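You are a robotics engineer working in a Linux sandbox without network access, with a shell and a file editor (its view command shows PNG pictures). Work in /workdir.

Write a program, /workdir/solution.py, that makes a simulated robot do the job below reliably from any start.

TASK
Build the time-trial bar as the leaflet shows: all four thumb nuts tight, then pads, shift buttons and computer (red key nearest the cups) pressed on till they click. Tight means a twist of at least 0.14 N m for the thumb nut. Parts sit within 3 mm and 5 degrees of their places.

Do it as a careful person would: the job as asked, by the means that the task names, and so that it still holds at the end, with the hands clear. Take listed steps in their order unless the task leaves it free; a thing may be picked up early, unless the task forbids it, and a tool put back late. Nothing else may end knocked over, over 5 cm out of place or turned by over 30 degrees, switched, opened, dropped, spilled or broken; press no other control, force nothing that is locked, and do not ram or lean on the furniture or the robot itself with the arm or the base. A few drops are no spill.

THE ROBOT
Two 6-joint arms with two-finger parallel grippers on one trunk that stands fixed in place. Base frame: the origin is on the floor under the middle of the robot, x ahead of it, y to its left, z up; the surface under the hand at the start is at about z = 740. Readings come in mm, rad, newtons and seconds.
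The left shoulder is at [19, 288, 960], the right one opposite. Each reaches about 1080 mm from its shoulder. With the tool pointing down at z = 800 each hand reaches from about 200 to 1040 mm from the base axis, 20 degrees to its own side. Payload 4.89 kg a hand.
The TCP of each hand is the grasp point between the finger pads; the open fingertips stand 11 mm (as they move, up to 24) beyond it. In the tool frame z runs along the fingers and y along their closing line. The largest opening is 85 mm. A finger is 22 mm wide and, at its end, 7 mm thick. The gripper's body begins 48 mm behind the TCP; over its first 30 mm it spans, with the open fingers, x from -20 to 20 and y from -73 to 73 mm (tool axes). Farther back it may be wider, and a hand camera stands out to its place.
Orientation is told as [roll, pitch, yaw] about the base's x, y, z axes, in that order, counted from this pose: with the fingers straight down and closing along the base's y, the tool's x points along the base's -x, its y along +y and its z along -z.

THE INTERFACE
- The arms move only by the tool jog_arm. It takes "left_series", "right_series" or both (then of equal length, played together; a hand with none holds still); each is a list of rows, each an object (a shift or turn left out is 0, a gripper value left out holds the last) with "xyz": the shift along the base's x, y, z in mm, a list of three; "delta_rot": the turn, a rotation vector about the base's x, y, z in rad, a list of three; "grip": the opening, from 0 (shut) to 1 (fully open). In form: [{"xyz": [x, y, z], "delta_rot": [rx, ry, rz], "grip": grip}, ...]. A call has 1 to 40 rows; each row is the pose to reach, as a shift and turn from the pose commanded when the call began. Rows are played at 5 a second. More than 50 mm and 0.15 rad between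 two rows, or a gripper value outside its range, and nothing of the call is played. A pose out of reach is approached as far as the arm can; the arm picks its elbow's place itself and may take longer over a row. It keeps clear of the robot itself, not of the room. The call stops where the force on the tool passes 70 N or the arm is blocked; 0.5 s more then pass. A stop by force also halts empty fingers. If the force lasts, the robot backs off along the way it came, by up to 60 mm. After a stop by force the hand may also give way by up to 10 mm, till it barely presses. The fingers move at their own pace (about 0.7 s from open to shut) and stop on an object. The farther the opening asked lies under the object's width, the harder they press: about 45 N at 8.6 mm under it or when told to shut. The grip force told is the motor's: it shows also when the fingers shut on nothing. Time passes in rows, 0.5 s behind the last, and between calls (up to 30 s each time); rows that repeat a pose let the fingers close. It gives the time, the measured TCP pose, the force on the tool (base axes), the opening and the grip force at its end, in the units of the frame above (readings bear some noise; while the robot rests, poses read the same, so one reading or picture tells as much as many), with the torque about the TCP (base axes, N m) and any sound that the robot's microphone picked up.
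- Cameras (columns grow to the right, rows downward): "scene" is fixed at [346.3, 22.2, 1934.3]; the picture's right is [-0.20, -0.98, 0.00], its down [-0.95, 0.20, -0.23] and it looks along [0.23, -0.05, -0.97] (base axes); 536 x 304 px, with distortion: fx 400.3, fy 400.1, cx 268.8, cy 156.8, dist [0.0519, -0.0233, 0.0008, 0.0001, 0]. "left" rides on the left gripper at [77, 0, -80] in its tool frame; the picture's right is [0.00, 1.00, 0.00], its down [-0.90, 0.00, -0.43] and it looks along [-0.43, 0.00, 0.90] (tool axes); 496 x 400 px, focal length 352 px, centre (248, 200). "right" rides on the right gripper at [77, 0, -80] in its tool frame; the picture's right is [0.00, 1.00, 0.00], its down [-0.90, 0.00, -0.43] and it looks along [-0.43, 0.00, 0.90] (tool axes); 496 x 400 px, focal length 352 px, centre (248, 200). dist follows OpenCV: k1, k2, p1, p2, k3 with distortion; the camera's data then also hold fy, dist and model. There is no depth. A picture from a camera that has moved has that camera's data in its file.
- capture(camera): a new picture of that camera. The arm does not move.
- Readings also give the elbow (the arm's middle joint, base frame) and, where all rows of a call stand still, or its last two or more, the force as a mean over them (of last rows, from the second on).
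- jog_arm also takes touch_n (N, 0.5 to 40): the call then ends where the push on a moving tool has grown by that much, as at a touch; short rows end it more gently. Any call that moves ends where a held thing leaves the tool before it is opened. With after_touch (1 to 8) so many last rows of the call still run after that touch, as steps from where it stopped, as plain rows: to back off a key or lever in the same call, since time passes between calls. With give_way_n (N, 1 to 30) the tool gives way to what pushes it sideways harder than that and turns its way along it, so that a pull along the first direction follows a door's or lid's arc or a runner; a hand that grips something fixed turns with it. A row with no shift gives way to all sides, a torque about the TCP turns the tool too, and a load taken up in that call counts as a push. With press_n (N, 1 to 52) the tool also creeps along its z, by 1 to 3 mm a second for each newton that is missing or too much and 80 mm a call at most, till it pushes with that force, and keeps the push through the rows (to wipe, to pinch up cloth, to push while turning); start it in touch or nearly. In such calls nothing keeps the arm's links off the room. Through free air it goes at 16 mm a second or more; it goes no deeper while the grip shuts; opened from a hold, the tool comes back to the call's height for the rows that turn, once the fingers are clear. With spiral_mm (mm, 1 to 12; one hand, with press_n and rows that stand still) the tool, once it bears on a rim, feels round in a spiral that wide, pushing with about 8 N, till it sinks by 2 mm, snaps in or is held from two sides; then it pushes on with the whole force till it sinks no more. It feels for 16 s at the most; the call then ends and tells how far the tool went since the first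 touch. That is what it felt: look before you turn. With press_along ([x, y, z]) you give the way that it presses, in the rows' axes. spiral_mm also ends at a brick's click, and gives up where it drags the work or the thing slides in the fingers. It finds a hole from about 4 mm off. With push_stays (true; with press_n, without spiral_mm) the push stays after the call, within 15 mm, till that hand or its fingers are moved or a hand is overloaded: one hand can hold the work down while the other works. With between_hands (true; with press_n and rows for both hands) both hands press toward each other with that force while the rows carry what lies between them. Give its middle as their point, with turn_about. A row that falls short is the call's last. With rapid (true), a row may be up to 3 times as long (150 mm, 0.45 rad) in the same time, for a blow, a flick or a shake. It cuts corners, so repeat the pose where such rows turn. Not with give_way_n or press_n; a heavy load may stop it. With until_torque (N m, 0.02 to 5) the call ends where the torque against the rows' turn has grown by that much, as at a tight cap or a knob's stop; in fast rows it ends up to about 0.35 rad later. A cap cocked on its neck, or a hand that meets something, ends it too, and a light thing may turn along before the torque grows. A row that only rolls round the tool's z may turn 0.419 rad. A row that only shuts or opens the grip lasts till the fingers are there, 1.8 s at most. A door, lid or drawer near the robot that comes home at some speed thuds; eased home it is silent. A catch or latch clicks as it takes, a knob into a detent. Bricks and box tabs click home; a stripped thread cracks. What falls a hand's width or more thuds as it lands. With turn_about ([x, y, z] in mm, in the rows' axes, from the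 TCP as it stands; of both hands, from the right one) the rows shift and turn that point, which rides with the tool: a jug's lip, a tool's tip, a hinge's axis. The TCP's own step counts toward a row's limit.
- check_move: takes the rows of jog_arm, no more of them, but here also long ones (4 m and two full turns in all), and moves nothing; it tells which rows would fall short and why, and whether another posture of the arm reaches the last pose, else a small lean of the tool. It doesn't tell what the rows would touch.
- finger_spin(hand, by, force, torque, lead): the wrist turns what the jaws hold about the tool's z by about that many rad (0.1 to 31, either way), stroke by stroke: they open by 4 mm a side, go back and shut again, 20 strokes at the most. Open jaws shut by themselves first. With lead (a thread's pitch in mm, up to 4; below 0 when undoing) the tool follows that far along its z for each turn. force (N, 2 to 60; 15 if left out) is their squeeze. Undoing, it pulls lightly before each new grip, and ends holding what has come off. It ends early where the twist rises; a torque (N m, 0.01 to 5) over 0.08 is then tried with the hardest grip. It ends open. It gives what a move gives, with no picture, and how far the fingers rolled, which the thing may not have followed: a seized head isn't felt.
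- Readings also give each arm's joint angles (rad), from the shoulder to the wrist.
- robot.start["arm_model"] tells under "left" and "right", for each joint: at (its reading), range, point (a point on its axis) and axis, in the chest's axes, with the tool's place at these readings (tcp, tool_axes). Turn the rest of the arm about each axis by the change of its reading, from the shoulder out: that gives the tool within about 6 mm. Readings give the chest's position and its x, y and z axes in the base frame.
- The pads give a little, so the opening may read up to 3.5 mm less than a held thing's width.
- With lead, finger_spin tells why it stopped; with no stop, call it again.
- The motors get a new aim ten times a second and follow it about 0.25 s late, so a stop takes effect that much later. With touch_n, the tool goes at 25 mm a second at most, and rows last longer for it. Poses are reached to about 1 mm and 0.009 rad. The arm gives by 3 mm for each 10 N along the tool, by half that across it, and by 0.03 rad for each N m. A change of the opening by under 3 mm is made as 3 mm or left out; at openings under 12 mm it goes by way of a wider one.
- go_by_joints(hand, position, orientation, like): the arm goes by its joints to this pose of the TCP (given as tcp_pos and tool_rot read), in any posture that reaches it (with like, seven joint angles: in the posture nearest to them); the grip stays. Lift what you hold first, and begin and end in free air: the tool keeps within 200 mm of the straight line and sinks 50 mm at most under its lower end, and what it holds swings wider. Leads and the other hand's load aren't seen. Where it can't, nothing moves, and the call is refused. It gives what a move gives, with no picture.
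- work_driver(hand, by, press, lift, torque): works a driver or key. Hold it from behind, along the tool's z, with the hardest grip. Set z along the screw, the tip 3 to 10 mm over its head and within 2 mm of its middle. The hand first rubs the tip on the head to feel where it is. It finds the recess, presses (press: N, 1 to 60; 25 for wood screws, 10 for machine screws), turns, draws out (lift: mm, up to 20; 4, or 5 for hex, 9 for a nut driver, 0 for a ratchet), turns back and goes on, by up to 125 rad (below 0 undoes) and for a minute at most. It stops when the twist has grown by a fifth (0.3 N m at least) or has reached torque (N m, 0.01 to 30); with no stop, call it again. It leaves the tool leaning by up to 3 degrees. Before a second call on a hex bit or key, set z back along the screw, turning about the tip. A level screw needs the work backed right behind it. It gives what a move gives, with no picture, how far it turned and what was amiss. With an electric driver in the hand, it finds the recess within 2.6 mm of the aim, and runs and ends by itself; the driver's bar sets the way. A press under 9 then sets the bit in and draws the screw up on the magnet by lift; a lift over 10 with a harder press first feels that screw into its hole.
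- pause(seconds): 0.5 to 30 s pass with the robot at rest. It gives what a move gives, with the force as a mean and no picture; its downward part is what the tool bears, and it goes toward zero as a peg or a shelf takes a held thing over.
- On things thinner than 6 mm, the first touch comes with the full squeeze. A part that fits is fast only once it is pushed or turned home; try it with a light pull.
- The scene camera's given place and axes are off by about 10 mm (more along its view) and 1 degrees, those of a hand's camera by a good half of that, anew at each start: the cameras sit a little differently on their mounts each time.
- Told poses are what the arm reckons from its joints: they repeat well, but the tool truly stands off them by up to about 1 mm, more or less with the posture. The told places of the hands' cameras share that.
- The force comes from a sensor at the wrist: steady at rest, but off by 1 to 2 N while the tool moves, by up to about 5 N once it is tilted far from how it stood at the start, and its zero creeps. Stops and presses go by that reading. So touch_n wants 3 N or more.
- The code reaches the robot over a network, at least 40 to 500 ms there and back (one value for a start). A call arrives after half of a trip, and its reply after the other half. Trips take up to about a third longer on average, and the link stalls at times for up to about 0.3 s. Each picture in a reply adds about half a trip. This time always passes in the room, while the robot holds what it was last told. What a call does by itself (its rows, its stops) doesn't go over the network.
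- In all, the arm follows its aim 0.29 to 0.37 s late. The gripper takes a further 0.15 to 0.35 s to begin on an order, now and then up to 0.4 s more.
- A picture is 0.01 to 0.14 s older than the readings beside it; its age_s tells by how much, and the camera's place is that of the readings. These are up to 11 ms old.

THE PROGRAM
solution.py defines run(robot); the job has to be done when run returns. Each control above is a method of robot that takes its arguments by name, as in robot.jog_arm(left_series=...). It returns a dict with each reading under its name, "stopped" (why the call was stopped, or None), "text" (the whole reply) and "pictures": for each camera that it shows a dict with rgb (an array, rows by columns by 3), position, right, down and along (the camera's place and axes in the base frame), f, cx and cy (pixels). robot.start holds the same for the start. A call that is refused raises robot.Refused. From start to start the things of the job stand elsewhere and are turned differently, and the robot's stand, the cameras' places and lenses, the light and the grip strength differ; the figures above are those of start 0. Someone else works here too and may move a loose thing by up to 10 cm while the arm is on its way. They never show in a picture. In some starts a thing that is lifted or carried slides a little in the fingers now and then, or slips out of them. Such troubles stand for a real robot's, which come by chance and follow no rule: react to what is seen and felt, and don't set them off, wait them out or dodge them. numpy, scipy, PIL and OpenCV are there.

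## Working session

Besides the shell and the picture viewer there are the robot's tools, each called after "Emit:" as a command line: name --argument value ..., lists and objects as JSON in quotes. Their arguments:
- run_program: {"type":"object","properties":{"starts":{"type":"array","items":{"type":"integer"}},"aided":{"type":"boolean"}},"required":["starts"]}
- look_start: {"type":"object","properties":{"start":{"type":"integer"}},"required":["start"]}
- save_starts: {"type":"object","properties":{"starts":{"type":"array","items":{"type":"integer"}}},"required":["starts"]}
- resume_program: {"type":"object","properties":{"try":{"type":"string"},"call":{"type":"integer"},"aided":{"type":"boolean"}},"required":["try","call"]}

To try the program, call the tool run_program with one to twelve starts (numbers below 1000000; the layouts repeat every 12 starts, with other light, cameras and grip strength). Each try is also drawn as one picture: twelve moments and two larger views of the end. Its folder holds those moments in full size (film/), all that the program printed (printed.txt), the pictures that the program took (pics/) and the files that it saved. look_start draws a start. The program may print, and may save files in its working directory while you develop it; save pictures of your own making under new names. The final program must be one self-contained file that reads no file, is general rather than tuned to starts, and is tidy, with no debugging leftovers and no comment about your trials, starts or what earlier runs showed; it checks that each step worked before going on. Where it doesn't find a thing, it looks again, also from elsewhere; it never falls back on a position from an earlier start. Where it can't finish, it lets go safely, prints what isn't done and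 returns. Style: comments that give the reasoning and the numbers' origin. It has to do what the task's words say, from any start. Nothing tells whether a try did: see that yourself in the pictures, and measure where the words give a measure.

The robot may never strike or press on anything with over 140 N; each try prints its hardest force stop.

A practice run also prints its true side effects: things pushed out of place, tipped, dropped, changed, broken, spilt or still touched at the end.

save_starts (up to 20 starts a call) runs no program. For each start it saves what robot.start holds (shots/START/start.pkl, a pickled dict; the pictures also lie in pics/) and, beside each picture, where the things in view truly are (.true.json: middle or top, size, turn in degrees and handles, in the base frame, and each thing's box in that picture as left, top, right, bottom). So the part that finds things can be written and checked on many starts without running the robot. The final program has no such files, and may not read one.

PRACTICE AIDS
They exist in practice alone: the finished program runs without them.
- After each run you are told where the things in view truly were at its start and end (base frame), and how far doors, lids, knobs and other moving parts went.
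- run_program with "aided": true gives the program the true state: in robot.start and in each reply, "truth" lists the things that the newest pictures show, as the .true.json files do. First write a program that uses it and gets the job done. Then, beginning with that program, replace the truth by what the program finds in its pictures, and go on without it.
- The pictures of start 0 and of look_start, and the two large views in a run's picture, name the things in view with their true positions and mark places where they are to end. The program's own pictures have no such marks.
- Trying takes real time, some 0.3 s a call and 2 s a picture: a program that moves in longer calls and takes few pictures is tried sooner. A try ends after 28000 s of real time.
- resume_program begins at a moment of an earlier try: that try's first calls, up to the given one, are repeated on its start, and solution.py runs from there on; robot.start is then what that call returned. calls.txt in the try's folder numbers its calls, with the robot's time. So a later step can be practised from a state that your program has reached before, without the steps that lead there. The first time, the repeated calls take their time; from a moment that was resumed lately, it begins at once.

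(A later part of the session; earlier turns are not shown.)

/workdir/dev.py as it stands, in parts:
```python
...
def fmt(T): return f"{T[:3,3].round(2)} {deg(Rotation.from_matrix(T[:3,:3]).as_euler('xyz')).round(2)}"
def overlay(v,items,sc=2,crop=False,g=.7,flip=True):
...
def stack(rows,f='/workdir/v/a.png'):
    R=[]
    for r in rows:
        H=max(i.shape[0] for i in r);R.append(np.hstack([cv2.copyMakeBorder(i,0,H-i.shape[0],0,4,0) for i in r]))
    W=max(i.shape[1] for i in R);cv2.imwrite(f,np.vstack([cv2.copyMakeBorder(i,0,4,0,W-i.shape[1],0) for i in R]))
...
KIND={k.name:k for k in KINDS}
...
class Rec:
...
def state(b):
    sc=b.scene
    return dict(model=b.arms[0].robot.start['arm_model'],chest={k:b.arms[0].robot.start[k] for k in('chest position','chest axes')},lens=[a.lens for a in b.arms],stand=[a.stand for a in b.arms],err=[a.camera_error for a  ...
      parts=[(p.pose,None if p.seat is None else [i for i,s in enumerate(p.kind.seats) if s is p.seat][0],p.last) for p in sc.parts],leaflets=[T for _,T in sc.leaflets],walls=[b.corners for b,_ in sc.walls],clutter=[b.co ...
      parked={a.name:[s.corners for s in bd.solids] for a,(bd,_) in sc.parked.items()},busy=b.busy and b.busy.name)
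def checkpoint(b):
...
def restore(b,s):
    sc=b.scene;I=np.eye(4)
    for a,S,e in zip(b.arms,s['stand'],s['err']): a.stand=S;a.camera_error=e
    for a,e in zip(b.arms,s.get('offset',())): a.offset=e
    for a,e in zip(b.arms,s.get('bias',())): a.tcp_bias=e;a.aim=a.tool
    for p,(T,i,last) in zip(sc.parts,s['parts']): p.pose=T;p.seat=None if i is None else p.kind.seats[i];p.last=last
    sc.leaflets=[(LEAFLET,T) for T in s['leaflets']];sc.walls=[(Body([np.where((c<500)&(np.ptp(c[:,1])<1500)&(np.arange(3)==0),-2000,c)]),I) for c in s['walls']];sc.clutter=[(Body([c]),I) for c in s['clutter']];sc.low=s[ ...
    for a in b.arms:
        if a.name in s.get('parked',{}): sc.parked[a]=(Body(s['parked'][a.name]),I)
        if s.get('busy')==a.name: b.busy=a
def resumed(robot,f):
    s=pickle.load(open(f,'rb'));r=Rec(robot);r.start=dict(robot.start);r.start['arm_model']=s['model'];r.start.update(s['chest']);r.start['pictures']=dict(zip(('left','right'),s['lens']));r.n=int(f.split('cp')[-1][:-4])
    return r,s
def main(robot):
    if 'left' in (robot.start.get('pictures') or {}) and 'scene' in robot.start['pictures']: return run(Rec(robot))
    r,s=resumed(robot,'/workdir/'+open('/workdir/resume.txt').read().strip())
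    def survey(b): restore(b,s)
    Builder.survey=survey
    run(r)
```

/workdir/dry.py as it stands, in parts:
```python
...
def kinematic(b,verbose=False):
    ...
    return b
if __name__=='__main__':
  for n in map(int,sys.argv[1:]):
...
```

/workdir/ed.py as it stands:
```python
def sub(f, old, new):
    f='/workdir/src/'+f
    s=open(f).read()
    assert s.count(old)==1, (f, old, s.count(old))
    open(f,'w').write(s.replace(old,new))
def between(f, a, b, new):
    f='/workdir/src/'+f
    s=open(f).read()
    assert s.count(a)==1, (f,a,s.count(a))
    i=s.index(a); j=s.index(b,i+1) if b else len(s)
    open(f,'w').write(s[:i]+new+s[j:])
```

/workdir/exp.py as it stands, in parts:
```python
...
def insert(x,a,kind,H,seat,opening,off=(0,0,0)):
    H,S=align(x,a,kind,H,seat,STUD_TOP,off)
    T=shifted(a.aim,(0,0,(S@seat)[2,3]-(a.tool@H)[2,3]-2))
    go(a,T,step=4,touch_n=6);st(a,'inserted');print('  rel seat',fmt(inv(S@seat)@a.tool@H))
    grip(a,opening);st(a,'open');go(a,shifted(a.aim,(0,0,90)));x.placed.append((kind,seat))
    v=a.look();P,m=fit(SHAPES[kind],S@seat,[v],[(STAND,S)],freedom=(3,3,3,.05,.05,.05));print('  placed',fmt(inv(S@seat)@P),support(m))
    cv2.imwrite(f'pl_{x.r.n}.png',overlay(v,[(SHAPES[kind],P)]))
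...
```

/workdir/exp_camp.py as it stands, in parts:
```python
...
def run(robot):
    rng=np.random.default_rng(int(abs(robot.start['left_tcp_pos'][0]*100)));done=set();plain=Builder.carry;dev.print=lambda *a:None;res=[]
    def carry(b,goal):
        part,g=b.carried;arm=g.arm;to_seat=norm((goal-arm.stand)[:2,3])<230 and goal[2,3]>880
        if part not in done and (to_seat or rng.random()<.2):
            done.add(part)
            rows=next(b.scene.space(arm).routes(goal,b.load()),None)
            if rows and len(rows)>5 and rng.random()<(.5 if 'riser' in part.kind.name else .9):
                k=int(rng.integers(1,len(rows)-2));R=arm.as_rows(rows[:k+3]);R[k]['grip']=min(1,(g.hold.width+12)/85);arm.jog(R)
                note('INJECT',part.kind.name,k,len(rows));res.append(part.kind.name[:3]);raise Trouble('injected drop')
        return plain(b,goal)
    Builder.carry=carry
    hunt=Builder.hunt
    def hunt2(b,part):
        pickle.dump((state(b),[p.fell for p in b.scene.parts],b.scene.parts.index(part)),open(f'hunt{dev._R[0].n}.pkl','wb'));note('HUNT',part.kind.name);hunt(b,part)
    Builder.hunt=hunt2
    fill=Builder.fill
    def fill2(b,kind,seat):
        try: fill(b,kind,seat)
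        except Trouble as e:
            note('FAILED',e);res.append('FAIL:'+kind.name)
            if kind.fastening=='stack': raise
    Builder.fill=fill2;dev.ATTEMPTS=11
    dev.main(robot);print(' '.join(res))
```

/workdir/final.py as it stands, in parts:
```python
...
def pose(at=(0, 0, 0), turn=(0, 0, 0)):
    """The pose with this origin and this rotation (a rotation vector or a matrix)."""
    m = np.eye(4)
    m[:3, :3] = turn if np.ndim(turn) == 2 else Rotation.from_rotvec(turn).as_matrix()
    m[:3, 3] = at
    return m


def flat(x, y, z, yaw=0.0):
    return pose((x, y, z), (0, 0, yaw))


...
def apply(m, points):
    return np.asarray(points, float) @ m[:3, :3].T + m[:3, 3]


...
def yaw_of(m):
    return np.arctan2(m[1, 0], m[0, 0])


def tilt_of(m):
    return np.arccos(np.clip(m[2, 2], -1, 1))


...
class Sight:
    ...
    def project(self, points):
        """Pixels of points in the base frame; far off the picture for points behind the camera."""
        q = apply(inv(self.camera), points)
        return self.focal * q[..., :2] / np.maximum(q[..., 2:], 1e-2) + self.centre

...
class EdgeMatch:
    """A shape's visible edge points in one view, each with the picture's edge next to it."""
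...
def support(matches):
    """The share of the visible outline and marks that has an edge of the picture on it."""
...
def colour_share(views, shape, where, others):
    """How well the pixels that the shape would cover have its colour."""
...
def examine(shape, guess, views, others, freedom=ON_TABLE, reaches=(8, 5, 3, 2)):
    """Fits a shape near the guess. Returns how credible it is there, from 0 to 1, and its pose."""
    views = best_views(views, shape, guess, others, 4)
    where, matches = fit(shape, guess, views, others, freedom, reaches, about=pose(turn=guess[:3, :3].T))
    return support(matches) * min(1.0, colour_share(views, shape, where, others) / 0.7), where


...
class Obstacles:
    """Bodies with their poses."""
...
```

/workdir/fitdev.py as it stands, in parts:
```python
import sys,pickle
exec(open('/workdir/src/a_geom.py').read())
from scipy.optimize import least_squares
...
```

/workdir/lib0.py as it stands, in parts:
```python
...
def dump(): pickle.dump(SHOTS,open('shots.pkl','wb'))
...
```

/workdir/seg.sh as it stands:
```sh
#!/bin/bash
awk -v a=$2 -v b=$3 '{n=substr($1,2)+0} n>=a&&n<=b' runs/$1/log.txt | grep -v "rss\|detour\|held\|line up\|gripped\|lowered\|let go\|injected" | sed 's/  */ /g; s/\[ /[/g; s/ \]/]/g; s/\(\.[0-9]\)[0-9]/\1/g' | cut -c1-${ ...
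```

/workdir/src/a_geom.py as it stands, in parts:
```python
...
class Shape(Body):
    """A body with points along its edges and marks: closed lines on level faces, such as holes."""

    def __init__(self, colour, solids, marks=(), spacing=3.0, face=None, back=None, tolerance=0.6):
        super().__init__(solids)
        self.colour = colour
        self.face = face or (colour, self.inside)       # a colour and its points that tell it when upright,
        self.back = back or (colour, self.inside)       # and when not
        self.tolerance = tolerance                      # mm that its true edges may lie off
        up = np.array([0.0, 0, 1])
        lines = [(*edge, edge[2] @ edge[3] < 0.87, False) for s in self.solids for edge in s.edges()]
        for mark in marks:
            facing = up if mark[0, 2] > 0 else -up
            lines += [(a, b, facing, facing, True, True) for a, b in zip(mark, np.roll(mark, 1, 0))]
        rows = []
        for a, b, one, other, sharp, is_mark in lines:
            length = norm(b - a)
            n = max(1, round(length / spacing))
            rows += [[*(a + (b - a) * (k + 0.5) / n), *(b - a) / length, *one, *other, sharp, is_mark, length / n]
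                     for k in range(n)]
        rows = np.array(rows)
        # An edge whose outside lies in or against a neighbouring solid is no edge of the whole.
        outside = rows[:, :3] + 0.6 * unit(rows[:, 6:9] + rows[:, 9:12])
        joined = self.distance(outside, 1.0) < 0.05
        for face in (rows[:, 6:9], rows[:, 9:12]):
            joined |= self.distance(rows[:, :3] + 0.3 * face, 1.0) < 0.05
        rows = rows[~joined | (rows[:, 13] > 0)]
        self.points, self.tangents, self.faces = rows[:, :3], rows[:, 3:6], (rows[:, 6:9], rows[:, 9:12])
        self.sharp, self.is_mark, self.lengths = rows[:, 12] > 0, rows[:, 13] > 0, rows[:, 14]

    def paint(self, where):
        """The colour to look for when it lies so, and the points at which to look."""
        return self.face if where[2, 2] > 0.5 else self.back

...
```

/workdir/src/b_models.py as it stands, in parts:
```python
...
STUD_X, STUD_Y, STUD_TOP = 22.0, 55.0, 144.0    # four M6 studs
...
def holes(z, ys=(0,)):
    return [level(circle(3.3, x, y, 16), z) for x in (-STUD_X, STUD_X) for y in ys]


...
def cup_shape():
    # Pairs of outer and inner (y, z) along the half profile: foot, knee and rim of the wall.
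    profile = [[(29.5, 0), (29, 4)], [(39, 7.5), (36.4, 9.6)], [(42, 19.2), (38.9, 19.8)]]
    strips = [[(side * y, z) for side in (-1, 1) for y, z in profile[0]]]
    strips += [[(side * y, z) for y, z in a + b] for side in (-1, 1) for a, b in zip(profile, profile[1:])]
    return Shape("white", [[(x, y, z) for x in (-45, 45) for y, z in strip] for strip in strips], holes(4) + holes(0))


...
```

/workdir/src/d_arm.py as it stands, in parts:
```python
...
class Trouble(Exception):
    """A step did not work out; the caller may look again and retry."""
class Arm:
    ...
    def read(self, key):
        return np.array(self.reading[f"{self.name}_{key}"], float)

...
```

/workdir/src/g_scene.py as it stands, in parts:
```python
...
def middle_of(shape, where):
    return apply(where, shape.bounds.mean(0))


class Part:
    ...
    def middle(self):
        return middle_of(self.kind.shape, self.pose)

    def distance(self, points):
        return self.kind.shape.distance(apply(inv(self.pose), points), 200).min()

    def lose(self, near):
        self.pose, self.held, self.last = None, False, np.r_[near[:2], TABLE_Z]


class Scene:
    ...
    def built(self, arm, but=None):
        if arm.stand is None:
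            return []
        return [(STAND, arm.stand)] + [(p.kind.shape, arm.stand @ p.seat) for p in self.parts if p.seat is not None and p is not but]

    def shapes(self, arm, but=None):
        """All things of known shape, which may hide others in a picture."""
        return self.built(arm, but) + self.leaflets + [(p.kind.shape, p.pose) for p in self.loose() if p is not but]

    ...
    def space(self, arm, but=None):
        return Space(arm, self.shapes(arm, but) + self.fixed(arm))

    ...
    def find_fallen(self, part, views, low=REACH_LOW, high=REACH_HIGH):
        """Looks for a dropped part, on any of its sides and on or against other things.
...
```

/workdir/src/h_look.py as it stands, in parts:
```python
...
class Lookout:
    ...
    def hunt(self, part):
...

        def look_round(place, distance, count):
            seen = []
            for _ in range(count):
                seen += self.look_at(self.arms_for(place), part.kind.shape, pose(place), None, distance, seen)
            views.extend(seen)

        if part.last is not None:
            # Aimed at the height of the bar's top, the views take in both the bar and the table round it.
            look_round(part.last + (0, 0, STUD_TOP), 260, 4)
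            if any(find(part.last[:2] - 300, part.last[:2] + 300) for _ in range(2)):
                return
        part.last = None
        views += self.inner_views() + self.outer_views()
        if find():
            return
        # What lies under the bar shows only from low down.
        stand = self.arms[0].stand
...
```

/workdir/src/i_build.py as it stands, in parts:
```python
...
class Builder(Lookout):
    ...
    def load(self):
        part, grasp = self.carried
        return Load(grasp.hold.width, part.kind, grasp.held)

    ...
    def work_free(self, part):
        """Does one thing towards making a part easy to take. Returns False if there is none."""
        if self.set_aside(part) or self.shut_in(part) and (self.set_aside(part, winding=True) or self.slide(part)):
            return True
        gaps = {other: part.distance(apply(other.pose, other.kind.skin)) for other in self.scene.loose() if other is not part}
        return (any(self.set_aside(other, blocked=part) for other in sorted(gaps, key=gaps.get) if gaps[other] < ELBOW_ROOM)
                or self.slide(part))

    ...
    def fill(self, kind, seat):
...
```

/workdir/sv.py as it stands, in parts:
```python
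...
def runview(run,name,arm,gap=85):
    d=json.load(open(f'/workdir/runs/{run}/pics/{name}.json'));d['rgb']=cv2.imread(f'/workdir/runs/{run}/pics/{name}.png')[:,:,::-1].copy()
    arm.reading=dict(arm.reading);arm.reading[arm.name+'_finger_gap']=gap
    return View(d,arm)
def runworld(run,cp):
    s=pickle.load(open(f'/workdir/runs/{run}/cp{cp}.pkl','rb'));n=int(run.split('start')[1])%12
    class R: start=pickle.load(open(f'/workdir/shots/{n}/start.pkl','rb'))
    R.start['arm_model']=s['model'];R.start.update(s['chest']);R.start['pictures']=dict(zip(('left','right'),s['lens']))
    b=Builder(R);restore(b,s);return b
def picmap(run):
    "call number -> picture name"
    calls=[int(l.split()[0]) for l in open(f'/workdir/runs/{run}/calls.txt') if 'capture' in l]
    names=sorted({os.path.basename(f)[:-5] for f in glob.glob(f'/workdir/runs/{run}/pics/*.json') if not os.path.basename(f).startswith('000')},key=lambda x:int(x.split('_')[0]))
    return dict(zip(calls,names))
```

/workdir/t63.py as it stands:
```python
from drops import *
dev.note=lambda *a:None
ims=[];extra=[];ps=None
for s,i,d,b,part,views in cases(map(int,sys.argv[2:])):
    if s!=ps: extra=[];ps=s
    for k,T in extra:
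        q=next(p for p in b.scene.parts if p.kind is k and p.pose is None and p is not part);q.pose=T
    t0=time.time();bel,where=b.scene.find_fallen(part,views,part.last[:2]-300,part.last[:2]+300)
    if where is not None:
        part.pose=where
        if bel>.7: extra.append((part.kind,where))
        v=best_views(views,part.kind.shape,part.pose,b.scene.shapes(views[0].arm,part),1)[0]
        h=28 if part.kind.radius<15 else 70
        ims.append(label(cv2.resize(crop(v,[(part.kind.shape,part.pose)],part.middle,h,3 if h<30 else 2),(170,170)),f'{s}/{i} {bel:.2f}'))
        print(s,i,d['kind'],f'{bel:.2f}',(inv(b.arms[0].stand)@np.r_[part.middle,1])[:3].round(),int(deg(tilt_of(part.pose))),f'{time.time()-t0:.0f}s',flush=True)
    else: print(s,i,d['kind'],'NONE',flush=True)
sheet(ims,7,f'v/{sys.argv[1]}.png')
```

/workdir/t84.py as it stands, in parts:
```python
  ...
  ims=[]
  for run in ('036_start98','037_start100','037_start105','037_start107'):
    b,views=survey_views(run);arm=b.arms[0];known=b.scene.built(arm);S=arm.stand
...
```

```bash
cd /workdir && cat > t90.py <<'EOF'
# righting plans for fallen parts, kinematically
from dry import *
def hunt_world(run,n):
    s,fell,i=pickle.load(open(f'runs/{run}/hunt{n}.pkl','rb'));pickle.dump(s,open(f'runs/{run}/cp{n}.pkl','wb'))
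    b=runworld(run,n)
    for p,f in zip(b.scene.parts,fell): p.fell=f;p.handled=f
    return b,b.scene.parts[i]
if __name__=='__main__':
  rng=np.random.default_rng(int(sys.argv[2]))
  for trial in range(int(sys.argv[3])):
    b,part=hunt_world('037_start107',644);kinematic(b);sc=b.scene;S=b.arms[0].stand
    part=next(p for p in sc.parts if p.kind.name==sys.argv[1].replace('_',' ') and p.seat is None) if sys.argv[1]!='cup' else part
    kind=part.kind;rest=kind.rests[int(sys.argv[4])]
    while True:
        part.pose=flat(S[0,3]+rng.uniform(-200,280),S[1,3]+rng.uniform(-450,450),740,rng.uniform(0,6.3))@rest
        if sc.space(b.arms[0],part).distance(apply(part.pose,kind.skin),20)>10: break
    part.fell=True;print((part.middle-S[:3,3]).round(),round(deg(yaw_of(part.pose))),end=': ')
    for k in range(3):
        t0=time.time();ok=b.work_free(part)
        if not ok: print('STUCK',end='');break
        t=deg(tilt_of(part.pose));print(f'->{t:.0f} {part.middle[:2].round()} {time.time()-t0:.0f}s',end=' ')
        if t<5: break
        if t<80: break
        part.fell=True
    print(flush=True)
EOF
timeout 550 python3 t90.py cup 0 10 2
```

```text
[ 106. -207.   10.] -165:     drag cup [ 705.87 -243.06  759.8 ] [-180.      0.   -165.21] right [ 710.55 -251.17  787.52] [-180.   45.  -60.] [60.62 35.    0.  ] True
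      dragged [4.95 0.   4.95] [0. 0. 0.] [0. 0. 0.] None
->180 [ 766. -208.] 58s [cup right [0.0, 0.0, 12.0] t24 r2.4]>->96 [ 519. -327.] 3s [cup right [0.0, 39.0, 15.0] t58 r3.6]>->0 [ 482. -320.] 2s 
[-192.  282.   10.] 149: [cup left [0.0, 0.0, 12.0] t36 r2.4]>->90 [503. 310.] 7s [cup right [0.0, 39.0, 15.0] t58 r4.1]>->0 [512. 310.] 3s 
[ 91. 207.  10.] 16:     drag cup [691.31 170.68 759.8 ] [180.     0.    16.23] left [692.16 175.49 788.76] [180.  35.  80.] [-18.12  67.61   0.  ] True
      dragged [4.02 0.   5.73] [-0.  0. -0.] [0. 0. 0.] None
->180 [673. 238.] 58s [cup left [0.0, 0.0, 12.0] t36 r2.4]>->90 [503. 310.] 7s [cup right [0.0, -39.0, 15.0] t58 r4.1]>->0 [512. 310.] 3s 
[-116.  327.   10.] 15: [cup left [0.0, 0.0, 12.0] t48 r2.2]>->90 [505. 317.] 9s [cup right [-28.0, -39.0, 15.0] t65 r4.7]>->0 [513. 310.] 4s 
[146.  23.  10.] -68:     drag cup [746.44 -13.05 759.8 ] [-180.      0.    -68.01] left [764.36  31.4  788.76] [180.  35.  60.] [-31.82  31.82   0.  ] True
      dragged [4.02 0.   5.73] [-0.  0. -0.] [0. 0. 0.] None
->180 [715.  19.] 88s     drag cup [714.62  18.77 759.8 ] [-180.      0.    -68.01] left [730.45  56.97 789.14] [180.  20. 100.] [49.5 49.5  0. ] True
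      dragged [2.39 0.   6.58] [0. 0. 0.] [0. 0. 0.] None
->180 [764.  68.] 87s     drag cup [764.12  68.27 759.8 ] [-180.      0.    -68.01] left [763.76  66.25 789.14] [180.  20.  80.] [-6.47 24.15  0.  ] True
      dragged [2.39 0.   6.58] [-0.  0. -0.] [0. 0. 0.] None
->180 [758.  92.] 18s 
[ 33. 351.  10.] 157: [cup left [0.0, 0.0, 12.0] t36 r2.4]>->90 [503. 310.] 10s [cup right [0.0, -39.0, 15.0] t58 r4.1]>->0 [513. 310.] 3s 
[-160.  299.   10.] 104: [cup left [0.0, 0.0, 12.0] t36 r2.4]>->90 [503. 310.] 8s [cup right [0.0, 39.0, 15.0] t58 r4.1]>->0 [512. 310.] 3s 
[-85. 339.  10.] -159: [cup left [0.0, 0.0, 12.0] t36 r2.4]>->90 [503. 310.] 12s [cup right [0.0, -39.0, 15.0] t58 r4.1]>->0 [512. 310.] 3s 
[ -39. -315.   10.] -17: [cup right [0.0, 0.0, 12.0] t36 r2.4]>->90 [ 520. -327.] 3s [cup right [0.0, -39.0, 15.0] t58 r4.1]>->0 [ 483. -320.] 3s 
[ 182. -242.   10.] -161: [cup right [0.0, 0.0, 12.0] t24 r2.4]>->96 [ 519. -327.] 3s [cup right [0.0, 39.0, 15.0] t58 r3.6]>->0 [ 482. -320.] 2s 
```

```bash
cd /workdir && python3 - <<'EOF'
s=open('dev.py').read()
s=s.replace("""    s=pickle.load(open(f,'rb'));r=Rec(robot);""","""    s=pickle.load(open(f,'rb'))
    if 'hunt' in f: s=dict(s[0],fell=s[1],handled=s[1]);f=f.replace('hunt','cp')
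    r=Rec(robot);""")
s=s.replace("""    sc.leaflets=[(LEAFLET,T) for T in s['leaflets']];""","""    for key in('fell','handled'):
        for p,v in zip(sc.parts,s.get(key,())): setattr(p,key,v)
    sc.leaflets=[(LEAFLET,T) for T in s['leaflets']];""")
s=s.replace("""      parked={a.name:""","""      fell=[p.fell for p in sc.parts],handled=[p.handled for p in sc.parts],parked={a.name:""")
open('dev.py','w').write(s)
EOF
cat > exp_until.py <<'EOF'
import sys; sys.path.insert(0,'/workdir')
from dev import *
import dev
def run(robot):
    last=open('/workdir/until.txt').read().strip();fill=Builder.fill
    def fill2(b,kind,seat):
        if KINDS.index(kind)>KINDS.index(KIND[last]): raise Trouble('enough')
        fill(b,kind,seat)
    Builder.fill=fill2
    dev.main(robot)
EOF
echo cup > until.txt; cp exp_until.py solution.py; echo runs/037_start107/hunt644.pkl > resume.txt; (timeout 500 python3 dry.py 0 3 5 2>&1 | cut -c1-330)
```

```text
== 0 missing 0 park [ 300.  450. 1200.] [1087.5  560. ]
14 6 {'rows': 338, 'detours': 1, 'none': 0} .....[extension left [172.0, 0.0, 70.0] t0 r7.6]>.[extension right [172.0, 0.0, 70.0] t0 r7.6]>..[cup left [0.0, 39.0, 15.0] t28 r5.3]>....[thumb nut right [0, 0, 7] t48 r5.8]>......   t 29 {'rows': 2216, 'detours': 4, 'none': 0}
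== 3 missing 0 park [ 300.  280. 1200.] [1035.  515.]
14 6 {'rows': 240, 'detours': 0, 'none': 0} [extension left [172.0, 0.0, 70.0] t0 r7.5]>...[silver riser left [0.0, 0.0, 5.0] t36 r7.6]>..>.[extension right [172.0, 0.0, 70.0] t0 r7.6]>......>......   t 130 {'rows': 2264, 'detours': 5, 'none': 0}
== 5 missing 0 park [ 300.  450. 1200.] [1280.   557.5]
14 6 {'rows': 309, 'detours': 1, 'none': 0}     drag silver riser [1031.53 -415.09  740.28] [-0.12  0.03 69.85] right [1033.58 -415.09  779.7 ] [180.  20. 180.] [-45.   0.   0.] True
      dragged [2.39 0.   6.58] [0. 0. 0.] [0. 0. 0.] None
.[red riser left [0.0, 0.0, 10.0] t24 r7.6]>.[silver riser left [0.0, 0.0, 5.0] t0 r2.0]..[bridge right [28.0, 55.0, 4.0] t0 r3.5]>.[extension left [38.0, 0.0, 6.0] t0 r7.6].[extension right [172.0, 0.0, 70.0] t0 r7.6]>.....>.[thumb nut left [0, 0, 7] t48 r7.6]>[thumb nut right [0, 0, 7] t0 r7.6]...[shift button right [0, 0, 15]
```

Emit:
resume_program --try "037_start107" --call 644

```text
start 107: the program crashed; ended at 1164 s after 13 calls; force stops 0; side effects: none; picture: runs/038_start107/film.png
truly, at the start (base frame, mm): tall red riser middle [546.0, 392.0, 750.0], turned -103.0 degrees; tall red riser middle [477.0, -541.0, 750.0], turned 65.0 degrees; short silver riser middle [453.0, 477.0, 745.0], turned -142.0 degrees; short silver riser middle [752.0, -547.0, 745.0], turned -90.0 degrees; blue bridge middle [712.0, 75.0, 746.0], turned 24.0 degrees; bar extension middle [658.0, 225.0, 782.0], turned -93.0 degrees; bar extension middle [444.0, -158.0, 782.0], turned 73.0 degrees; white arm cup middle [609.0, 307.0, 750.0], turned -94.0 degrees; white arm cup middle [482.0, -383.0, 750.0], turned -155.0 degrees; thumb nut middle [541.0,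 71.0, 746.0], turned -53.0 degrees; thumb nut middle [492.0, 171.0, 746.0], turned 42.0 degrees; grey arm pad middle [651.0, 438.0, 750.0], turned -30.0 degrees; orange shift button middle [795.0, 336.0, 752.0], turned -57.0 degrees; thumb nut middle [532.0, -6.0, 746.0], turned -173.0 degrees; thumb nut middle [580.0, -259.0, 746.0], turned -119.0 degrees; grey arm pad middle [927.0, -403.0, 750.0], turned -140.0 degrees
truly, at the end (base frame, mm): tall red riser middle [600.0, 20.0, 830.0], turned -90.0 degrees; tall red riser middle [599.0, -90.0, 830.0], turned -91.0 degrees; short silver riser middle [599.0, -90.0, 845.0], turned -91.0 degrees; short silver riser middle [601.0, 20.0, 845.0], turned -90.0 degrees; blue bridge middle [633.0, -35.0, 856.0], turned -90.0 degrees; bar extension middle [663.0, 20.0, 900.0], turned -90.0 degrees; bar extension middle [666.0, -90.0, 898.0], turned -90.0 degrees; white arm cup middle [600.0, 20.0, 880.0], turned -90.0 degrees; white arm cup middle [450.0, -178.0, 750.0], turned -139.0 degrees; thumb nut middle [541.0, 71.0, 746.0], turned -53.0 degrees; thumb nut middle [492.0, 171.0, 746.0], turned 42.0 degrees; grey arm pad middle [651.0, 438.0, 750.0], turned -30.0 degrees; orange shift button middle [795.0, 336.0, 752.0], turned -57.0 degrees; thumb nut middle [535.0, -5.0, 746.0], turned -175.0 degrees; thumb nut middle [580.0, -259.0, 746.0], turned -119.0 degrees; grey arm pad middle [927.0, -403.0, 750.0], turned -140.0 degrees
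Traceback (most recent call last):
  File "solution.py", line 10, in run
    dev.main(robot)
    ~~~~~~~~^^^^^^^
  File "/workdir/dev.py", line 82, in main
    run(r)
    ~~~^^^
  File "/workdir/src/i_build.py", line 640, in run
    stage()
    ~~~~~^^
  File "/workdir/src/i_build.py", line 621, in build
    self.fill(kind, seat)
    ~~~~~~~~~^^^^^^^^^^^^
  File "solution.py", line 8, in fill2
    fill(b,kind,seat)
    ~~~~^^^^^^^^^^^^^
  File "/workdir/src/i_build.py", line 607, in fill
    if self.mount(kind, seat):
       ~~~~~~~~~~^^^^^^^^^^^^
  File "/workdir/src/i_build.py", line 582, in mount
    self.hunt(part)
    ~~~~~~~~~^^^^^^
  File "/workdir/src/h_look.py", line 213, in hunt
    if any(find(part.last[:2] - 300, part.last[:2] + 300) for _ in range(2)):
       ~~~^^^^^^^^^^^^^^^^^^^^^^^^^^^^^^^^^^^^^^^^^^^^^^^^^^^^^^^^^^^^^^^^^^
  File "/workdir/src/h_look.py", line 213, in <genexpr>
    if any(find(part.last[:2] - 300, part.last[:2] + 300) for _ in range(2)):
           ~~~~^^^^^^^^^^^^^^^^^^^^^^^^^^^^^^^^^^^^^^^^^^
  File "/workdir/src/h_look.py", line 194, in find
    belief, where = scene.find_fallen(part, views, *corners)
                    ~~~~~~~~~~~~~~~~~^^^^^^^^^^^^^^^^^^^^^^^
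  File "/workdir/src/g_scene.py", line 171, in find_fallen
    things, solid = Obstacles(known), self.built(views[-1].arm) + self.leaflets + self.clutter * part.handled
                                                                                  ~~~~~~~~~~~~~^~~~~~~~~~~~~~
TypeError: can't multiply sequence by non-int of type 'numpy.bool'
```

```bash
cd /workdir && python3 - <<'EOF'
from ed import *
sub('g_scene.py','''        things, solid = Obstacles(known), self.built(views[-1].arm) + self.leaflets + self.clutter * part.handled
''','''        things, solid = Obstacles(known), self.built(views[-1].arm) + self.leaflets + (self.clutter if part.handled else [])
''')
EOF
```

```text
(no output)
```

Emit:
resume_program --try "037_start107" --call 644

```text
start 107: the program ran to its end; ended at 2364 s after 486 calls; force stops 0; side effects: none; picture: runs/039_start107/film.png
truly, at the start (base frame, mm): tall red riser middle [546.0, 392.0, 750.0], turned -103.0 degrees; tall red riser middle [477.0, -541.0, 750.0], turned 65.0 degrees; short silver riser middle [453.0, 477.0, 745.0], turned -142.0 degrees; short silver riser middle [752.0, -547.0, 745.0], turned -90.0 degrees; blue bridge middle [712.0, 75.0, 746.0], turned 24.0 degrees; bar extension middle [658.0, 225.0, 782.0], turned -93.0 degrees; bar extension middle [444.0, -158.0, 782.0], turned 73.0 degrees; white arm cup middle [609.0, 307.0, 750.0], turned -94.0 degrees; white arm cup middle [482.0, -383.0, 750.0], turned -155.0 degrees; thumb nut middle [541.0, 71.0, 746.0], turned -53.0 degrees; thumb nut middle [492.0, 171.0, 746.0], turned 42.0 degrees; grey arm pad middle [651.0, 438.0, 750.0], turned -30.0 degrees; orange shift button middle [795.0, 336.0, 752.0],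 turned -57.0 degrees; thumb nut middle [532.0, -6.0, 746.0], turned -173.0 degrees; thumb nut middle [580.0, -259.0, 746.0], turned -119.0 degrees; grey arm pad middle [927.0, -403.0, 750.0], turned -140.0 degrees
truly, at the end (base frame, mm): tall red riser middle [599.0, -90.0, 830.0], turned -91.0 degrees; short silver riser middle [599.0, -90.0, 845.0], turned -91.0 degrees; blue bridge middle [633.0, -35.0, 856.0], turned -90.0 degrees; bar extension middle [663.0, 20.0, 900.0], turned -90.0 degrees; bar extension middle [666.0, -90.0, 898.0], turned -90.0 degrees; white arm cup middle [600.0, 20.0, 880.0], turned -90.0 degrees; white arm cup middle [521.0, -327.0, 785.0], turned -135.0 degrees; thumb nut middle [541.0, 71.0, 746.0], turned -53.0 degrees; thumb nut middle [492.0, 171.0, 746.0], turned 42.0 degrees; grey arm pad middle [651.0, 438.0, 750.0], turned -30.0 degrees; orange shift button middle [795.0, 336.0, 752.0], turned -57.0 degrees; thumb nut middle [535.0, -5.0, 746.0], turned -175.0 degrees; thumb nut middle [580.0, -259.0, 746.0], turned -119.0 degrees; grey arm pad middle [927.0, -403.0, 750.0], turned -140.0 degrees; orange shift button middle [685.0, -157.0, 752.0], turned -177.0 degrees; bike computer middle [706.0, -385.0, 749.0], turned 178.0 degrees
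Trying again: no cup is to be found.
Trying again: no cup is to be found.
Trying again: no hand can get at the cup.
Trying again: no cup is to be found.
Trying again: no cup is to be found.
Trying again: no cup is to be found.
Trying again: no cup is to be found.
Trying again: no cup is to be found.
Trying again: no cup is to be found.
Trying again: no cup is to be found.
Trying again: no cup is to be found.
Trying again: no cup is to be found.
Trying again: no cup is to be found.
Trying again: no cup is to be found.
Trying again: no cup is to be found.
Trying again: no cup is to be found.
Trying again: no cup is to be found.
Trying again: no cup is to be found.
Trying again: no cup is to be found.
Trying again: no cup is to be found.
Trying again: no cup is to be found.
Trying again: no cup is to be found.
Trying again: no cup is to be found.
Trying again: no cup is to be found.
Given up: the cup could not be mounted.
Not mounted: cup, thumb nut, thumb nut, thumb nut, thumb nut, pad, pad, shift button, shift button, computer.
```

```bash
cd /workdir && ./seg.sh 039_start107 0 2000 170 | grep -v "no cup is" | head -60; python3 - <<'EOF'
import sys;sys.path.insert(0,'/workdir')
from sv import *
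pm=picmap('039_start107');print(pm)
EOF
```

```text
[644 0s] STEP cup [0. -55. 130.]
[657 1163s] fallen cup 1.0 [449.8 -178.4 759.3] [179.9 -0.0 -49.2]
[663 1172s] confirm cup 0.9 [449.6 -178.5 760.0] [-179.8 -0.0 -49.2]
[663 1172s] set aside cup [449.6 -178.5 760.0] [-179.8 -0.0 -49.2] 26 True
[666 1186s] inspect cup 0.8 [-0.1 0.2 -0.4] [-0. 0.0 -0.0]
[666 1186s] take cup right hold[0.0, 0.0, 12.0] tilt 35.9 room 2.3 1
[677 1208s] set down [512.1 -319.7 785.4] [-166.0 -89.7 -58.9]
[692 1232s] fallen cup 0.6 [631.8 -566.6 765.2] [2.9 -28.8 124.9]
[698 1262s] confirm NOT cup 0.3 [634.9 -570.2 773.8]
[698 1262s] fallen cup 0.3 [727.8 -425.2 796.9] [123.2 76.1 -171.7]
[767 1398s] fallen cup 0.3 [626.8 571.6 785.6] [116.8 89.9 3.2]
[789 1468s] fallen cup 0.6 [823.9 -126.0 790.4] [-80.1 76.9 -80.4]
[797 1513s] confirm NOT cup 0.5 [833.8 -126.0 790.8]
[866 1624s] fallen cup 0.4 [513.8 -320.6 784.8] [34.4 89.8 -10.7]
[874 1664s] confirm NOT cup 0.4 [520.8 -327.7 784.8]
[894 1719s] fallen cup 0.7 [824.4 -116.3 791.1] [-77.5 76.9 -77.7]
[902 1762s] confirm NOT cup 0.1 [834.3 -116.3 791.5]
[972 1884s] fallen cup 0.4 [513.8 -320.6 784.9] [29.5 89.8 -15.6]
[980 1924s] confirm NOT cup 0.3 [520.8 -327.6 784.9]
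[1000 1986s] fallen cup 0.6 [831.0 -101.3 829.1] [143. 84.9 134.2]
[1008 2030s] confirm cup 0.6 [866.5 -171.2 844.5] [163.4 51.7 168.0]
[1008 2030s] set aside cup [866.5 -171.2 844.5] [163.4 51.7 168.0] 26 False
[1008 2030s] set aside cup [866.5 -171.2 844.5] [163.4 51.7 168.0] 26 False
[1008 2030s] drag cup [866.5 -171.2 844.5] [163.4 51.7 168.0] None
[1008 2030s] drag cup [866.5 -171.2 844.5] [163.4 51.7 168.0] None
[1011 2062s] inspect cup 0.5 [-1.1 0.1 -0.2] [-0.7 0.3 -0.7]
[1015 2076s] inspect cup 0.4 [-0.0 0.1 0.1] [0.1 0.0 0.0]
[1015 2076s] TROUBLE no hand can get at the cup [872.9 -168.6 953.1] [-179.8 -19.9 -44.8] 85.0 [0.2 -0.6 -0.2]
[1030 2102s] fallen cup 0.1 [692.0 -303.4 759.3] [179.9 -0.0 171.4]
[1030 2102s] fallen cup 0.1 [692.0 -303.4 759.3] [179.9 -0.0 171.4]
[1098 2231s] fallen cup 0.0 [630.3 -864.1 784.9] [111.4 89.9 7.0]
[1120 2302s] fallen cup 0.5 [827.5 166.9 813.9] [-169.5 70.6 179.1]
[1126 2339s] confirm NOT cup 0.4 [836.6 165. 810.7]

{7: '705_right', 10: '708_right', 13: '711_right', 16: '714_right', 19: '717_right', 22: '720_right', 25: '723_right', 30: '741_right', 33: '744_right', 36: '747_right', 39: '750_right', 42: '753_right', 45: '756_right', 48: '763_left', 51: '766_left', 54: '769_left', 57: '772_left', 60: '775_left', 65: '778_left', 68: '781_left', 71: '786_right', 74: '789_right', 79: '792_right', 82: '795_right', 85: '798_right', 92: '801_right', 95: '804_right', 98: '807_right', 101: '810_right', 112: '814_right', 114: '821_left', 118: '824_left', 125: '827_left', 141: '833_right', 144: '836_right', 147: '839_right', 150: '844_left', 153: '847_left', 172: '850_left', 183: '855_right', 185: '859_right', 189: '866_left', 195: '869_left', 210: '872_left', 215: '875_left', 231: '878_left', 234: '881_left', 237: '884_left', 240: '889_right',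 243: '892_right', 254: '895_right', 260: '898_right', 262: '901_right', 266: '904_right', 275: '907_right', 294: '910_right', 306: '914_right', 308: '917_right', 314: '923_left', 318: '926_left', 322: '929_left', 328: '934_right', 344: '937_right', 347: '941_right', 353: '944_right', 356: '947_right', 359: '952_left', 379: '955_left', 382: '958_left', 385: '963_right', 388: '966_right', 391: '974_left', 402: '977_left', 405: '980_left', 409: '983_left', 415: '986_left', 431: '989_left', 434: '992_left', 437: '997_right', 440: '1000_right', 446: '1003_right', 462: '1006_right', 465: '1009_right', 468: '1012_right', 471: '1015_right', 476: '1018_right', 495: '1021_right', 506: '1024_right', 508: '1032_left', 514: '1035_left', 520: '1038_left', 525: '1043_right', 532: '1046_right', 551: '1049_right', 562: '1052_right', 564: '1055_right', 567: '1060_left', 571: '1064_left', 579: '1067_left', 595: '1072_right', 598: '1075_right', 601: '1078_right', 604: '1082_right', 607: '1087_right', 618: '1092_right', 620: '1095_right', 624: '1098_right', 632: '1103_left', 648: '1106_left', 651: '1109_left', 654: '1112_left', 657: '1115_left', 660: '1118_left', 663: '1121_left', 666: '1126_right', 683: '1129_right', 686: '1132_right', 689: '1135_right', 692: '1138_right', 695: '1141_right', 698: '1144_right', 704: '1147_right', 707: '1150_right', 710: '1154_right', 713: '1161_left', 716: '1164_left', 719: '1167_left', 722: '1172_right', 727: '1175_right', 730: '1178_right', 733: '1183_left', 736: '1186_left', 739: '1189_left', 742: '1193_left', 745: '1196_left'}
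```

```bash
cd /workdir && cat > t91.py <<'EOF'
from t90 import *
run='039_start107';b,part=hunt_world('037_start107',644);R=b.arms[1];pm=picmap(run)
vs=[runview(run,pm[c],R) for c in (683,686,689,692)]
T=pose((512.1,-319.7,785.4),Rotation.from_euler('xyz',(-166.0,-89.7,-58.9),degrees=True).as_matrix())
part.lose(T[:3,3]);known=b.scene.shapes(R,part);sh=part.kind.shape
if __name__=='__main__':
  bel,w=examine(sh,T,vs,known);print(bel,fmt(w),colour_share(vs,sh,w,known),[round(support([EdgeMatch(v,sh,w,known,2)]),2) for v in vs])
  ims=[]
  for v in vs:
    c=v.project(middle_of(sh,w)).round().astype(int);ims.append(overlay(v,[(sh,w)],sc=2.5,crop=True,g=1))
  stack([[cv2.resize(np.ascontiguousarray(v.rgb[::-1,::-1,::-1]),None,fx=.7,fy=.7) for v in vs],ims])
EOF
python3 t91.py
```

```text
0.3852553932920442 [ 513.51 -320.54  784.63] [-144.27  -89.85  -80.57] 0.295088750131136 [np.float64(0.83), np.float64(0.98), np.float64(0.92), np.float64(0.97)]
```

View /workdir/v/a.png

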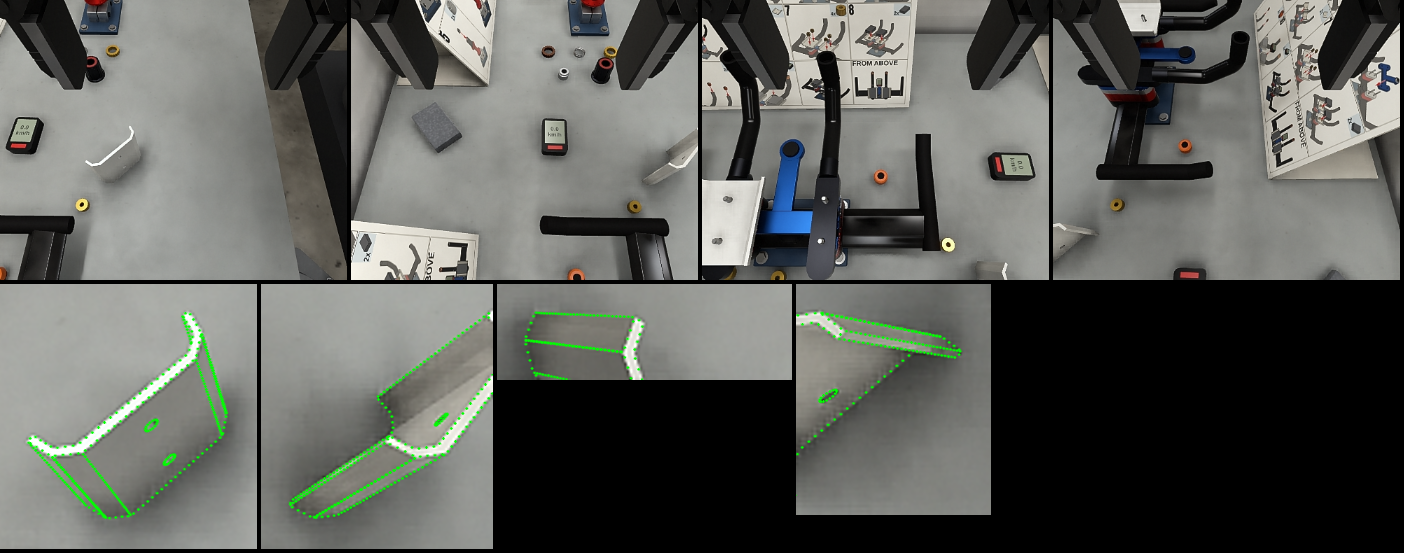

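```bash
cd /workdir && python3 - <<'EOF'
from ed import *
sub('a_geom.py','face=None, back=None, tolerance=0.6):','face=None, back=None, flank=None, tolerance=0.6):')
sub('a_geom.py','''        self.back = back or (colour, self.inside)       # and when not
''','''        self.back = back or (colour, self.inside)       # when upside down
        self.flank = (flank, self.inside) if flank else self.back       # and in between
''')
sub('a_geom.py','return self.face if where[2, 2] > 0.5 else self.back','return self.face if where[2, 2] > 0.5 else self.back if where[2, 2] < -0.5 else self.flank')
sub('b_models.py','''    return Shape("white", [[(x, y, z) for x in (-45, 45) for y, z in strip] for strip in strips], holes(4) + holes(0))''',
'''    # The light comes from above, so a cup that stands on its end looks grey.
    return Shape("white", [[(x, y, z) for x in (-45, 45) for y, z in strip] for strip in strips],
                 holes(4) + holes(0), flank="silver")''')
sub('h_look.py','''            # Aimed at the height of the bar's top, the views take in both the bar and the table round it.
            look_round(part.last + (0, 0, STUD_TOP), 260, 4)''','''            # Aimed at half the bar's height, the views take in both its top and the table round it.
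            look_round(part.last + (0, 0, STUD_TOP / 2), 320, 4)''')
EOF
cat > t92.py <<'EOF'
from t91 import *
part.fell=True
t0=time.time();bel,w=b.scene.find_fallen(part,vs,part.last[:2]-300,part.last[:2]+300);print(bel,fmt(w),time.time()-t0)
EOF
python3 t92.py; python3 t63.py a 2>&1 | tail -5; cat drops.py | head -30
```

```text
0.9432989771256499 [ 513.52 -320.56  784.62] [101.4   89.93  56.55] 1.6183552742004395
    def sheet(ims,cols,f='/workdir/v/a.png'): stack([ims[i:i+cols] for i in range(0,len(ims),cols)],f)
                                              ~~~~~^^^^^^^^^^^^^^^^^^^^^^^^^^^^^^^^^^^^^^^^^^^^^^^^^^^
  File "/workdir/dev.py", line 19, in stack
    W=max(i.shape[1] for i in R);cv2.imwrite(f,np.vstack([cv2.copyMakeBorder(i,0,4,0,W-i.shape[1],0) for i in R]))
ValueError: max() iterable argument is empty
from sv import *
import dev,sys
NM={'tall red riser':'red riser','short silver riser':'silver riser','blue bridge':'bridge','bar extension':'extension','white arm cup':'cup','thumb nut':'thumb nut','grey arm pad':'pad','orange shift button':'shift button','bike computer':'computer'}
def mkview(arm,told,gap,rgb):
    cam=told@CAMERA_MOUNT;arm.reading=dict(arm.reading);arm.reading[arm.name+'_finger_gap']=gap
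    return View(dict(position=cam[:3,3],right=cam[:3,0],down=cam[:3,1],along=cam[:3,2],rgb=rgb),arm)
def cases(starts=(50,51,54,57)):
    for s in starts:
        D=pickle.load(open(f'runs/028_start{s}/drops.pkl','rb'));cp=glob.glob(f'runs/028_start{s}/cp*.pkl')[0].split('cp')[-1][:-4]
        b=runworld(f'028_start{s}',cp)
        for i,d in enumerate(D):
            restore(b,d['state']);arms={a.name:a for a in b.arms}
            for p in b.scene.parts: p.fell=False
            part=next(p for p in b.scene.parts if p.last is not None and p.pose is None and p.kind.name==d["kind"]);part.fell=True
            yield s,i,d,b,part,[mkview(arms[n],*v) for n,*v in d['views']]
def crop(v,items,at,half=60,sc=2):
    im=overlay(v,items,sc=sc,flip=False);u,w=((v.project(np.array([at],float))[0])*sc).astype(int);h=half*sc
    im=cv2.copyMakeBorder(im,h,h,h,h,0);u=np.clip(u,0,im.shape[1]-2*h);w=np.clip(w,0,im.shape[0]-2*h)
    return np.ascontiguousarray(im[w:w+2*h,u:u+2*h][::-1,::-1])
def label(im,t): cv2.putText(im,t,(3,14),0,.45,(0,0,255),1,cv2.LINE_AA);return im
```

Emit:
resume_program --try "037_start107" --call 644

```text
start 107: the program ran to its end; ended at 1389 s after 116 calls; force stops 0; side effects: none; picture: runs/040_start107/film.png
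truly, at the start (base frame, mm): tall red riser middle [546.0, 392.0, 750.0], turned -103.0 degrees; tall red riser middle [477.0, -541.0, 750.0], turned 65.0 degrees; short silver riser middle [453.0, 477.0, 745.0], turned -142.0 degrees; short silver riser middle [752.0, -547.0, 745.0], turned -90.0 degrees; blue bridge middle [712.0, 75.0, 746.0], turned 24.0 degrees; bar extension middle [658.0, 225.0, 782.0], turned -93.0 degrees; bar extension middle [444.0, -158.0, 782.0], turned 73.0 degrees; white arm cup middle [609.0, 307.0, 750.0], turned -94.0 degrees; white arm cup middle [482.0, -383.0, 750.0], turned -155.0 degrees; thumb nut middle [541.0, 71.0, 746.0], turned -53.0 degrees; thumb nut middle [492.0, 171.0, 746.0], turned 42.0 degrees; grey arm pad middle [651.0, 438.0, 750.0], turned -30.0 degrees; orange shift button middle [795.0, 336.0, 752.0], turned -57.0 degrees; thumb nut middle [532.0, -6.0, 746.0], turned -173.0 degrees; thumb nut middle [580.0, -259.0, 746.0], turned -119.0 degrees; grey arm pad middle [927.0, -403.0, 750.0], turned -140.0 degrees
truly, at the end (base frame, mm): tall red riser middle [599.0, -90.0, 830.0], turned -91.0 degrees; short silver riser middle [599.0, -90.0, 845.0], turned -91.0 degrees; blue bridge middle [633.0, -35.0, 856.0], turned -90.0 degrees; bar extension middle [663.0, 20.0, 900.0], turned -90.0 degrees; bar extension middle [663.0, -90.0, 900.0], turned -90.0 degrees; white arm cup middle [600.0, 20.0, 880.0], turned -90.0 degrees; white arm cup middle [601.0, -90.0, 880.0], turned 90.0 degrees; thumb nut middle [541.0, 71.0, 746.0], turned -53.0 degrees; thumb nut middle [492.0, 171.0, 746.0], turned 42.0 degrees; grey arm pad middle [651.0, 438.0, 750.0], turned -30.0 degrees; orange shift button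 middle [795.0, 336.0, 752.0], turned -57.0 degrees; thumb nut middle [535.0, -5.0, 746.0], turned -175.0 degrees; thumb nut middle [580.0, -259.0, 746.0], turned -119.0 degrees; grey arm pad middle [927.0, -403.0, 750.0], turned -140.0 degrees; orange shift button middle [685.0, -157.0, 752.0], turned -177.0 degrees; bike computer middle [706.0, -385.0, 749.0], turned 178.0 degrees
Given up: enough.
Not mounted: thumb nut, thumb nut, thumb nut, thumb nut, pad, pad, shift button, shift button, computer.
```

```bash
cd /workdir && ./seg.sh 040_start107 0 2000 170 | head -40; (timeout 550 python3 t63.py a 50 51 54 57 | awk '{printf "%s | ", $0} NR%3==0{print ""}')
```

```text
[644 0s] STEP cup [0. -55. 130.]
[657 1166s] fallen cup 0.9 [449.9 -178.5 759.5] [-179.9 -0.1 -49.3]
[663 1175s] confirm cup 0.9 [449.7 -178.5 759.8] [-179.8 -0.0 -49.2]
[663 1175s] set aside cup [449.7 -178.5 759.8] [-179.8 -0.0 -49.2] 26 True
[666 1187s] inspect cup 0.8 [-0.0 0.3 -0.5] [-0.0 0.0 0.0]
[666 1187s] take cup right hold[0.0, 0.0, 12.0] tilt 35.9 room 2.3 1
[677 1210s] set down [512.7 -320.4 786.8] [-123. -89.7 -101.8]
[692 1234s] fallen cup 0.9 [516.5 -324.0 785.1] [162.1 89.8 117.5]
[698 1271s] confirm cup 0.9 [516.2 -324.2 785.3] [136.4 89.9 91.6]
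[698 1271s] set aside cup [516.2 -324.2 785.3] [136.4 89.9 91.6] 26 True
[701 1280s] inspect cup 0.9 [-0. 0.4 -0.0] [-0.0 0.0 0.0]
[701 1280s] take cup right hold[0.0, 39.0, 15.0] tilt 58.0 room 4.0 1
[713 1308s] set down [482.7 -319.8 741.2] [-0.4 0.3 -179.8]
[729 1337s] fallen cup 1.0 [483.6 -319.7 739.8] [0.0 -0.0 0.1]
[735 1346s] confirm cup 0.9 [483.1 -319.7 739.9] [-0.0 -0.0 0.1]
[738 1355s] inspect cup 0.9 [0.2 -0.4 0.3] [0.0 0.0 -0.0]
[738 1355s] take cup right hold[0.0, -39.0, 15.0] tilt 14.4 room 6.2 1
[756 1383s] seated 0.9 [0.2 0.0 0.6] [-0.1 0.0 0.0]
[756 1383s] STEP thumb nut [-22. 55. 134.]

50 0 red riser 1.07 [-134.  -86.   10.] 0 1s | 50 1 cup 0.72 [-172.  159.   10.] 0 33s | 50 2 thumb nut 1.10 [ -89. -260.    6.] 0 4s | 
50 3 cup 1.02 [-163. -230.   10.] 0 2s | 50 4 pad 0.77 [ 82. 262.  24.] 20 34s | 50 5 bridge 0.96 [108. -57.  11.] 4 39s | 
50 6 shift button NONE | 50 7 computer 0.99 [ 196. -137.   12.] 0 2s | 50 8 silver riser 0.88 [  20. -163.    5.] 0 24s | 
50 9 pad 0.92 [ 124. -144.   20.] 11 35s | 50 10 silver riser 1.05 [-67. 195.   5.] 0 1s | 51 0 computer 0.98 [ 189. -131.    9.] 179 2s | 
51 1 thumb nut 1.09 [-135. -218.   11.] 3 19s | 51 2 thumb nut 0.99 [ -9. 143.   9.] 90 16s | 51 3 silver riser 1.05 [ 131. -400.    5.] 0 1s | 
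51 4 thumb nut 1.10 [-81. -19.   6.] 0 2s | 51 5 pad 0.96 [ -49. -321.   10.] 0 2s | 51 6 red riser 0.95 [111. 223.  10.] 0 1s | 
51 7 red riser 1.03 [-150. -346.   11.] 0 1s | 51 8 bridge 1.05 [135.  -6.   6.] 0 2s | 51 9 shift button 0.97 [ 22. 108.  12.] 81 19s | 
51 10 cup 0.54 [-64. -28.  49.] 65 30s | 51 11 pad 0.41 [178.  65.  48.] 97 29s | 51 12 thumb nut 1.05 [-96. 387.   6.] 0 3s | 
54 0 cup 1.02 [ -30. -260.   10.] 0 2s | 54 1 shift button 0.91 [167. 294.  11.] 90 3s | 54 2 thumb nut 1.10 [-189.   58.    6.] 0 3s | 
54 3 thumb nut 1.07 [-122. -280.   10.] 89 2s | 54 4 thumb nut 0.99 [-82. 124.   6.] 0 2s | 54 5 silver riser 1.05 [-178. -244.    5.] 0 1s | 
54 6 silver riser 1.04 [-191.  238.    5.] 0 1s | 54 7 thumb nut 1.08 [-13. -38.  15.] 1 12s | 54 8 bridge 0.93 [123.  -6.   9.] 1 2s | 
54 9 shift button 0.65 [-66.  31.  12.] 89 12s | 54 10 red riser 1.07 [ 125. -161.   10.] 0 1s | 54 11 computer 1.00 [ 192. -260.    9.] 179 2s | 
54 12 pad 0.95 [198. 251.  10.] 0 2s | 57 0 bridge 1.05 [151. -25.   5.] 0 2s | 57 1 extension 1.00 [ 150. -280.   43.] 0 3s | 
57 2 thumb nut 1.05 [ -83. -184.    6.] 0 3s | 57 3 cup 1.03 [ -79. -308.    9.] 0 2s | 57 4 computer 0.87 [  85. -250.   18.] 165 29s | 
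57 5 shift button NONE | 57 6 thumb nut 1.10 [ 88. -11.   6.] 0 4s | 57 7 cup 0.98 [176. 323.  10.] 0 2s | 
57 8 pad 0.96 [ 106. -375.   10.] 0 2s | 57 9 thumb nut 1.08 [-13.  91.  10.] 89 2s | 57 10 shift button 0.96 [ 108. -205.   12.] 92 11s | 
57 11 red riser 1.04 [-118. -155.   16.] 9 23s | 57 12 thumb nut 0.69 [-104. -162.   35.] 10 15s | 57 13 silver riser 1.07 [  87. -351.    5.] 0 2s | 
57 14 extension 0.46 [ 56.  -1. 118.] 3 63s | 
```

```bash
cd /workdir && sed -i 's/dev.ATTEMPTS=11/dev.ATTEMPTS=15/' exp_camp.py && cp exp_camp.py solution.py && cp -r src src_bak_040
```

```text
(no output)
```

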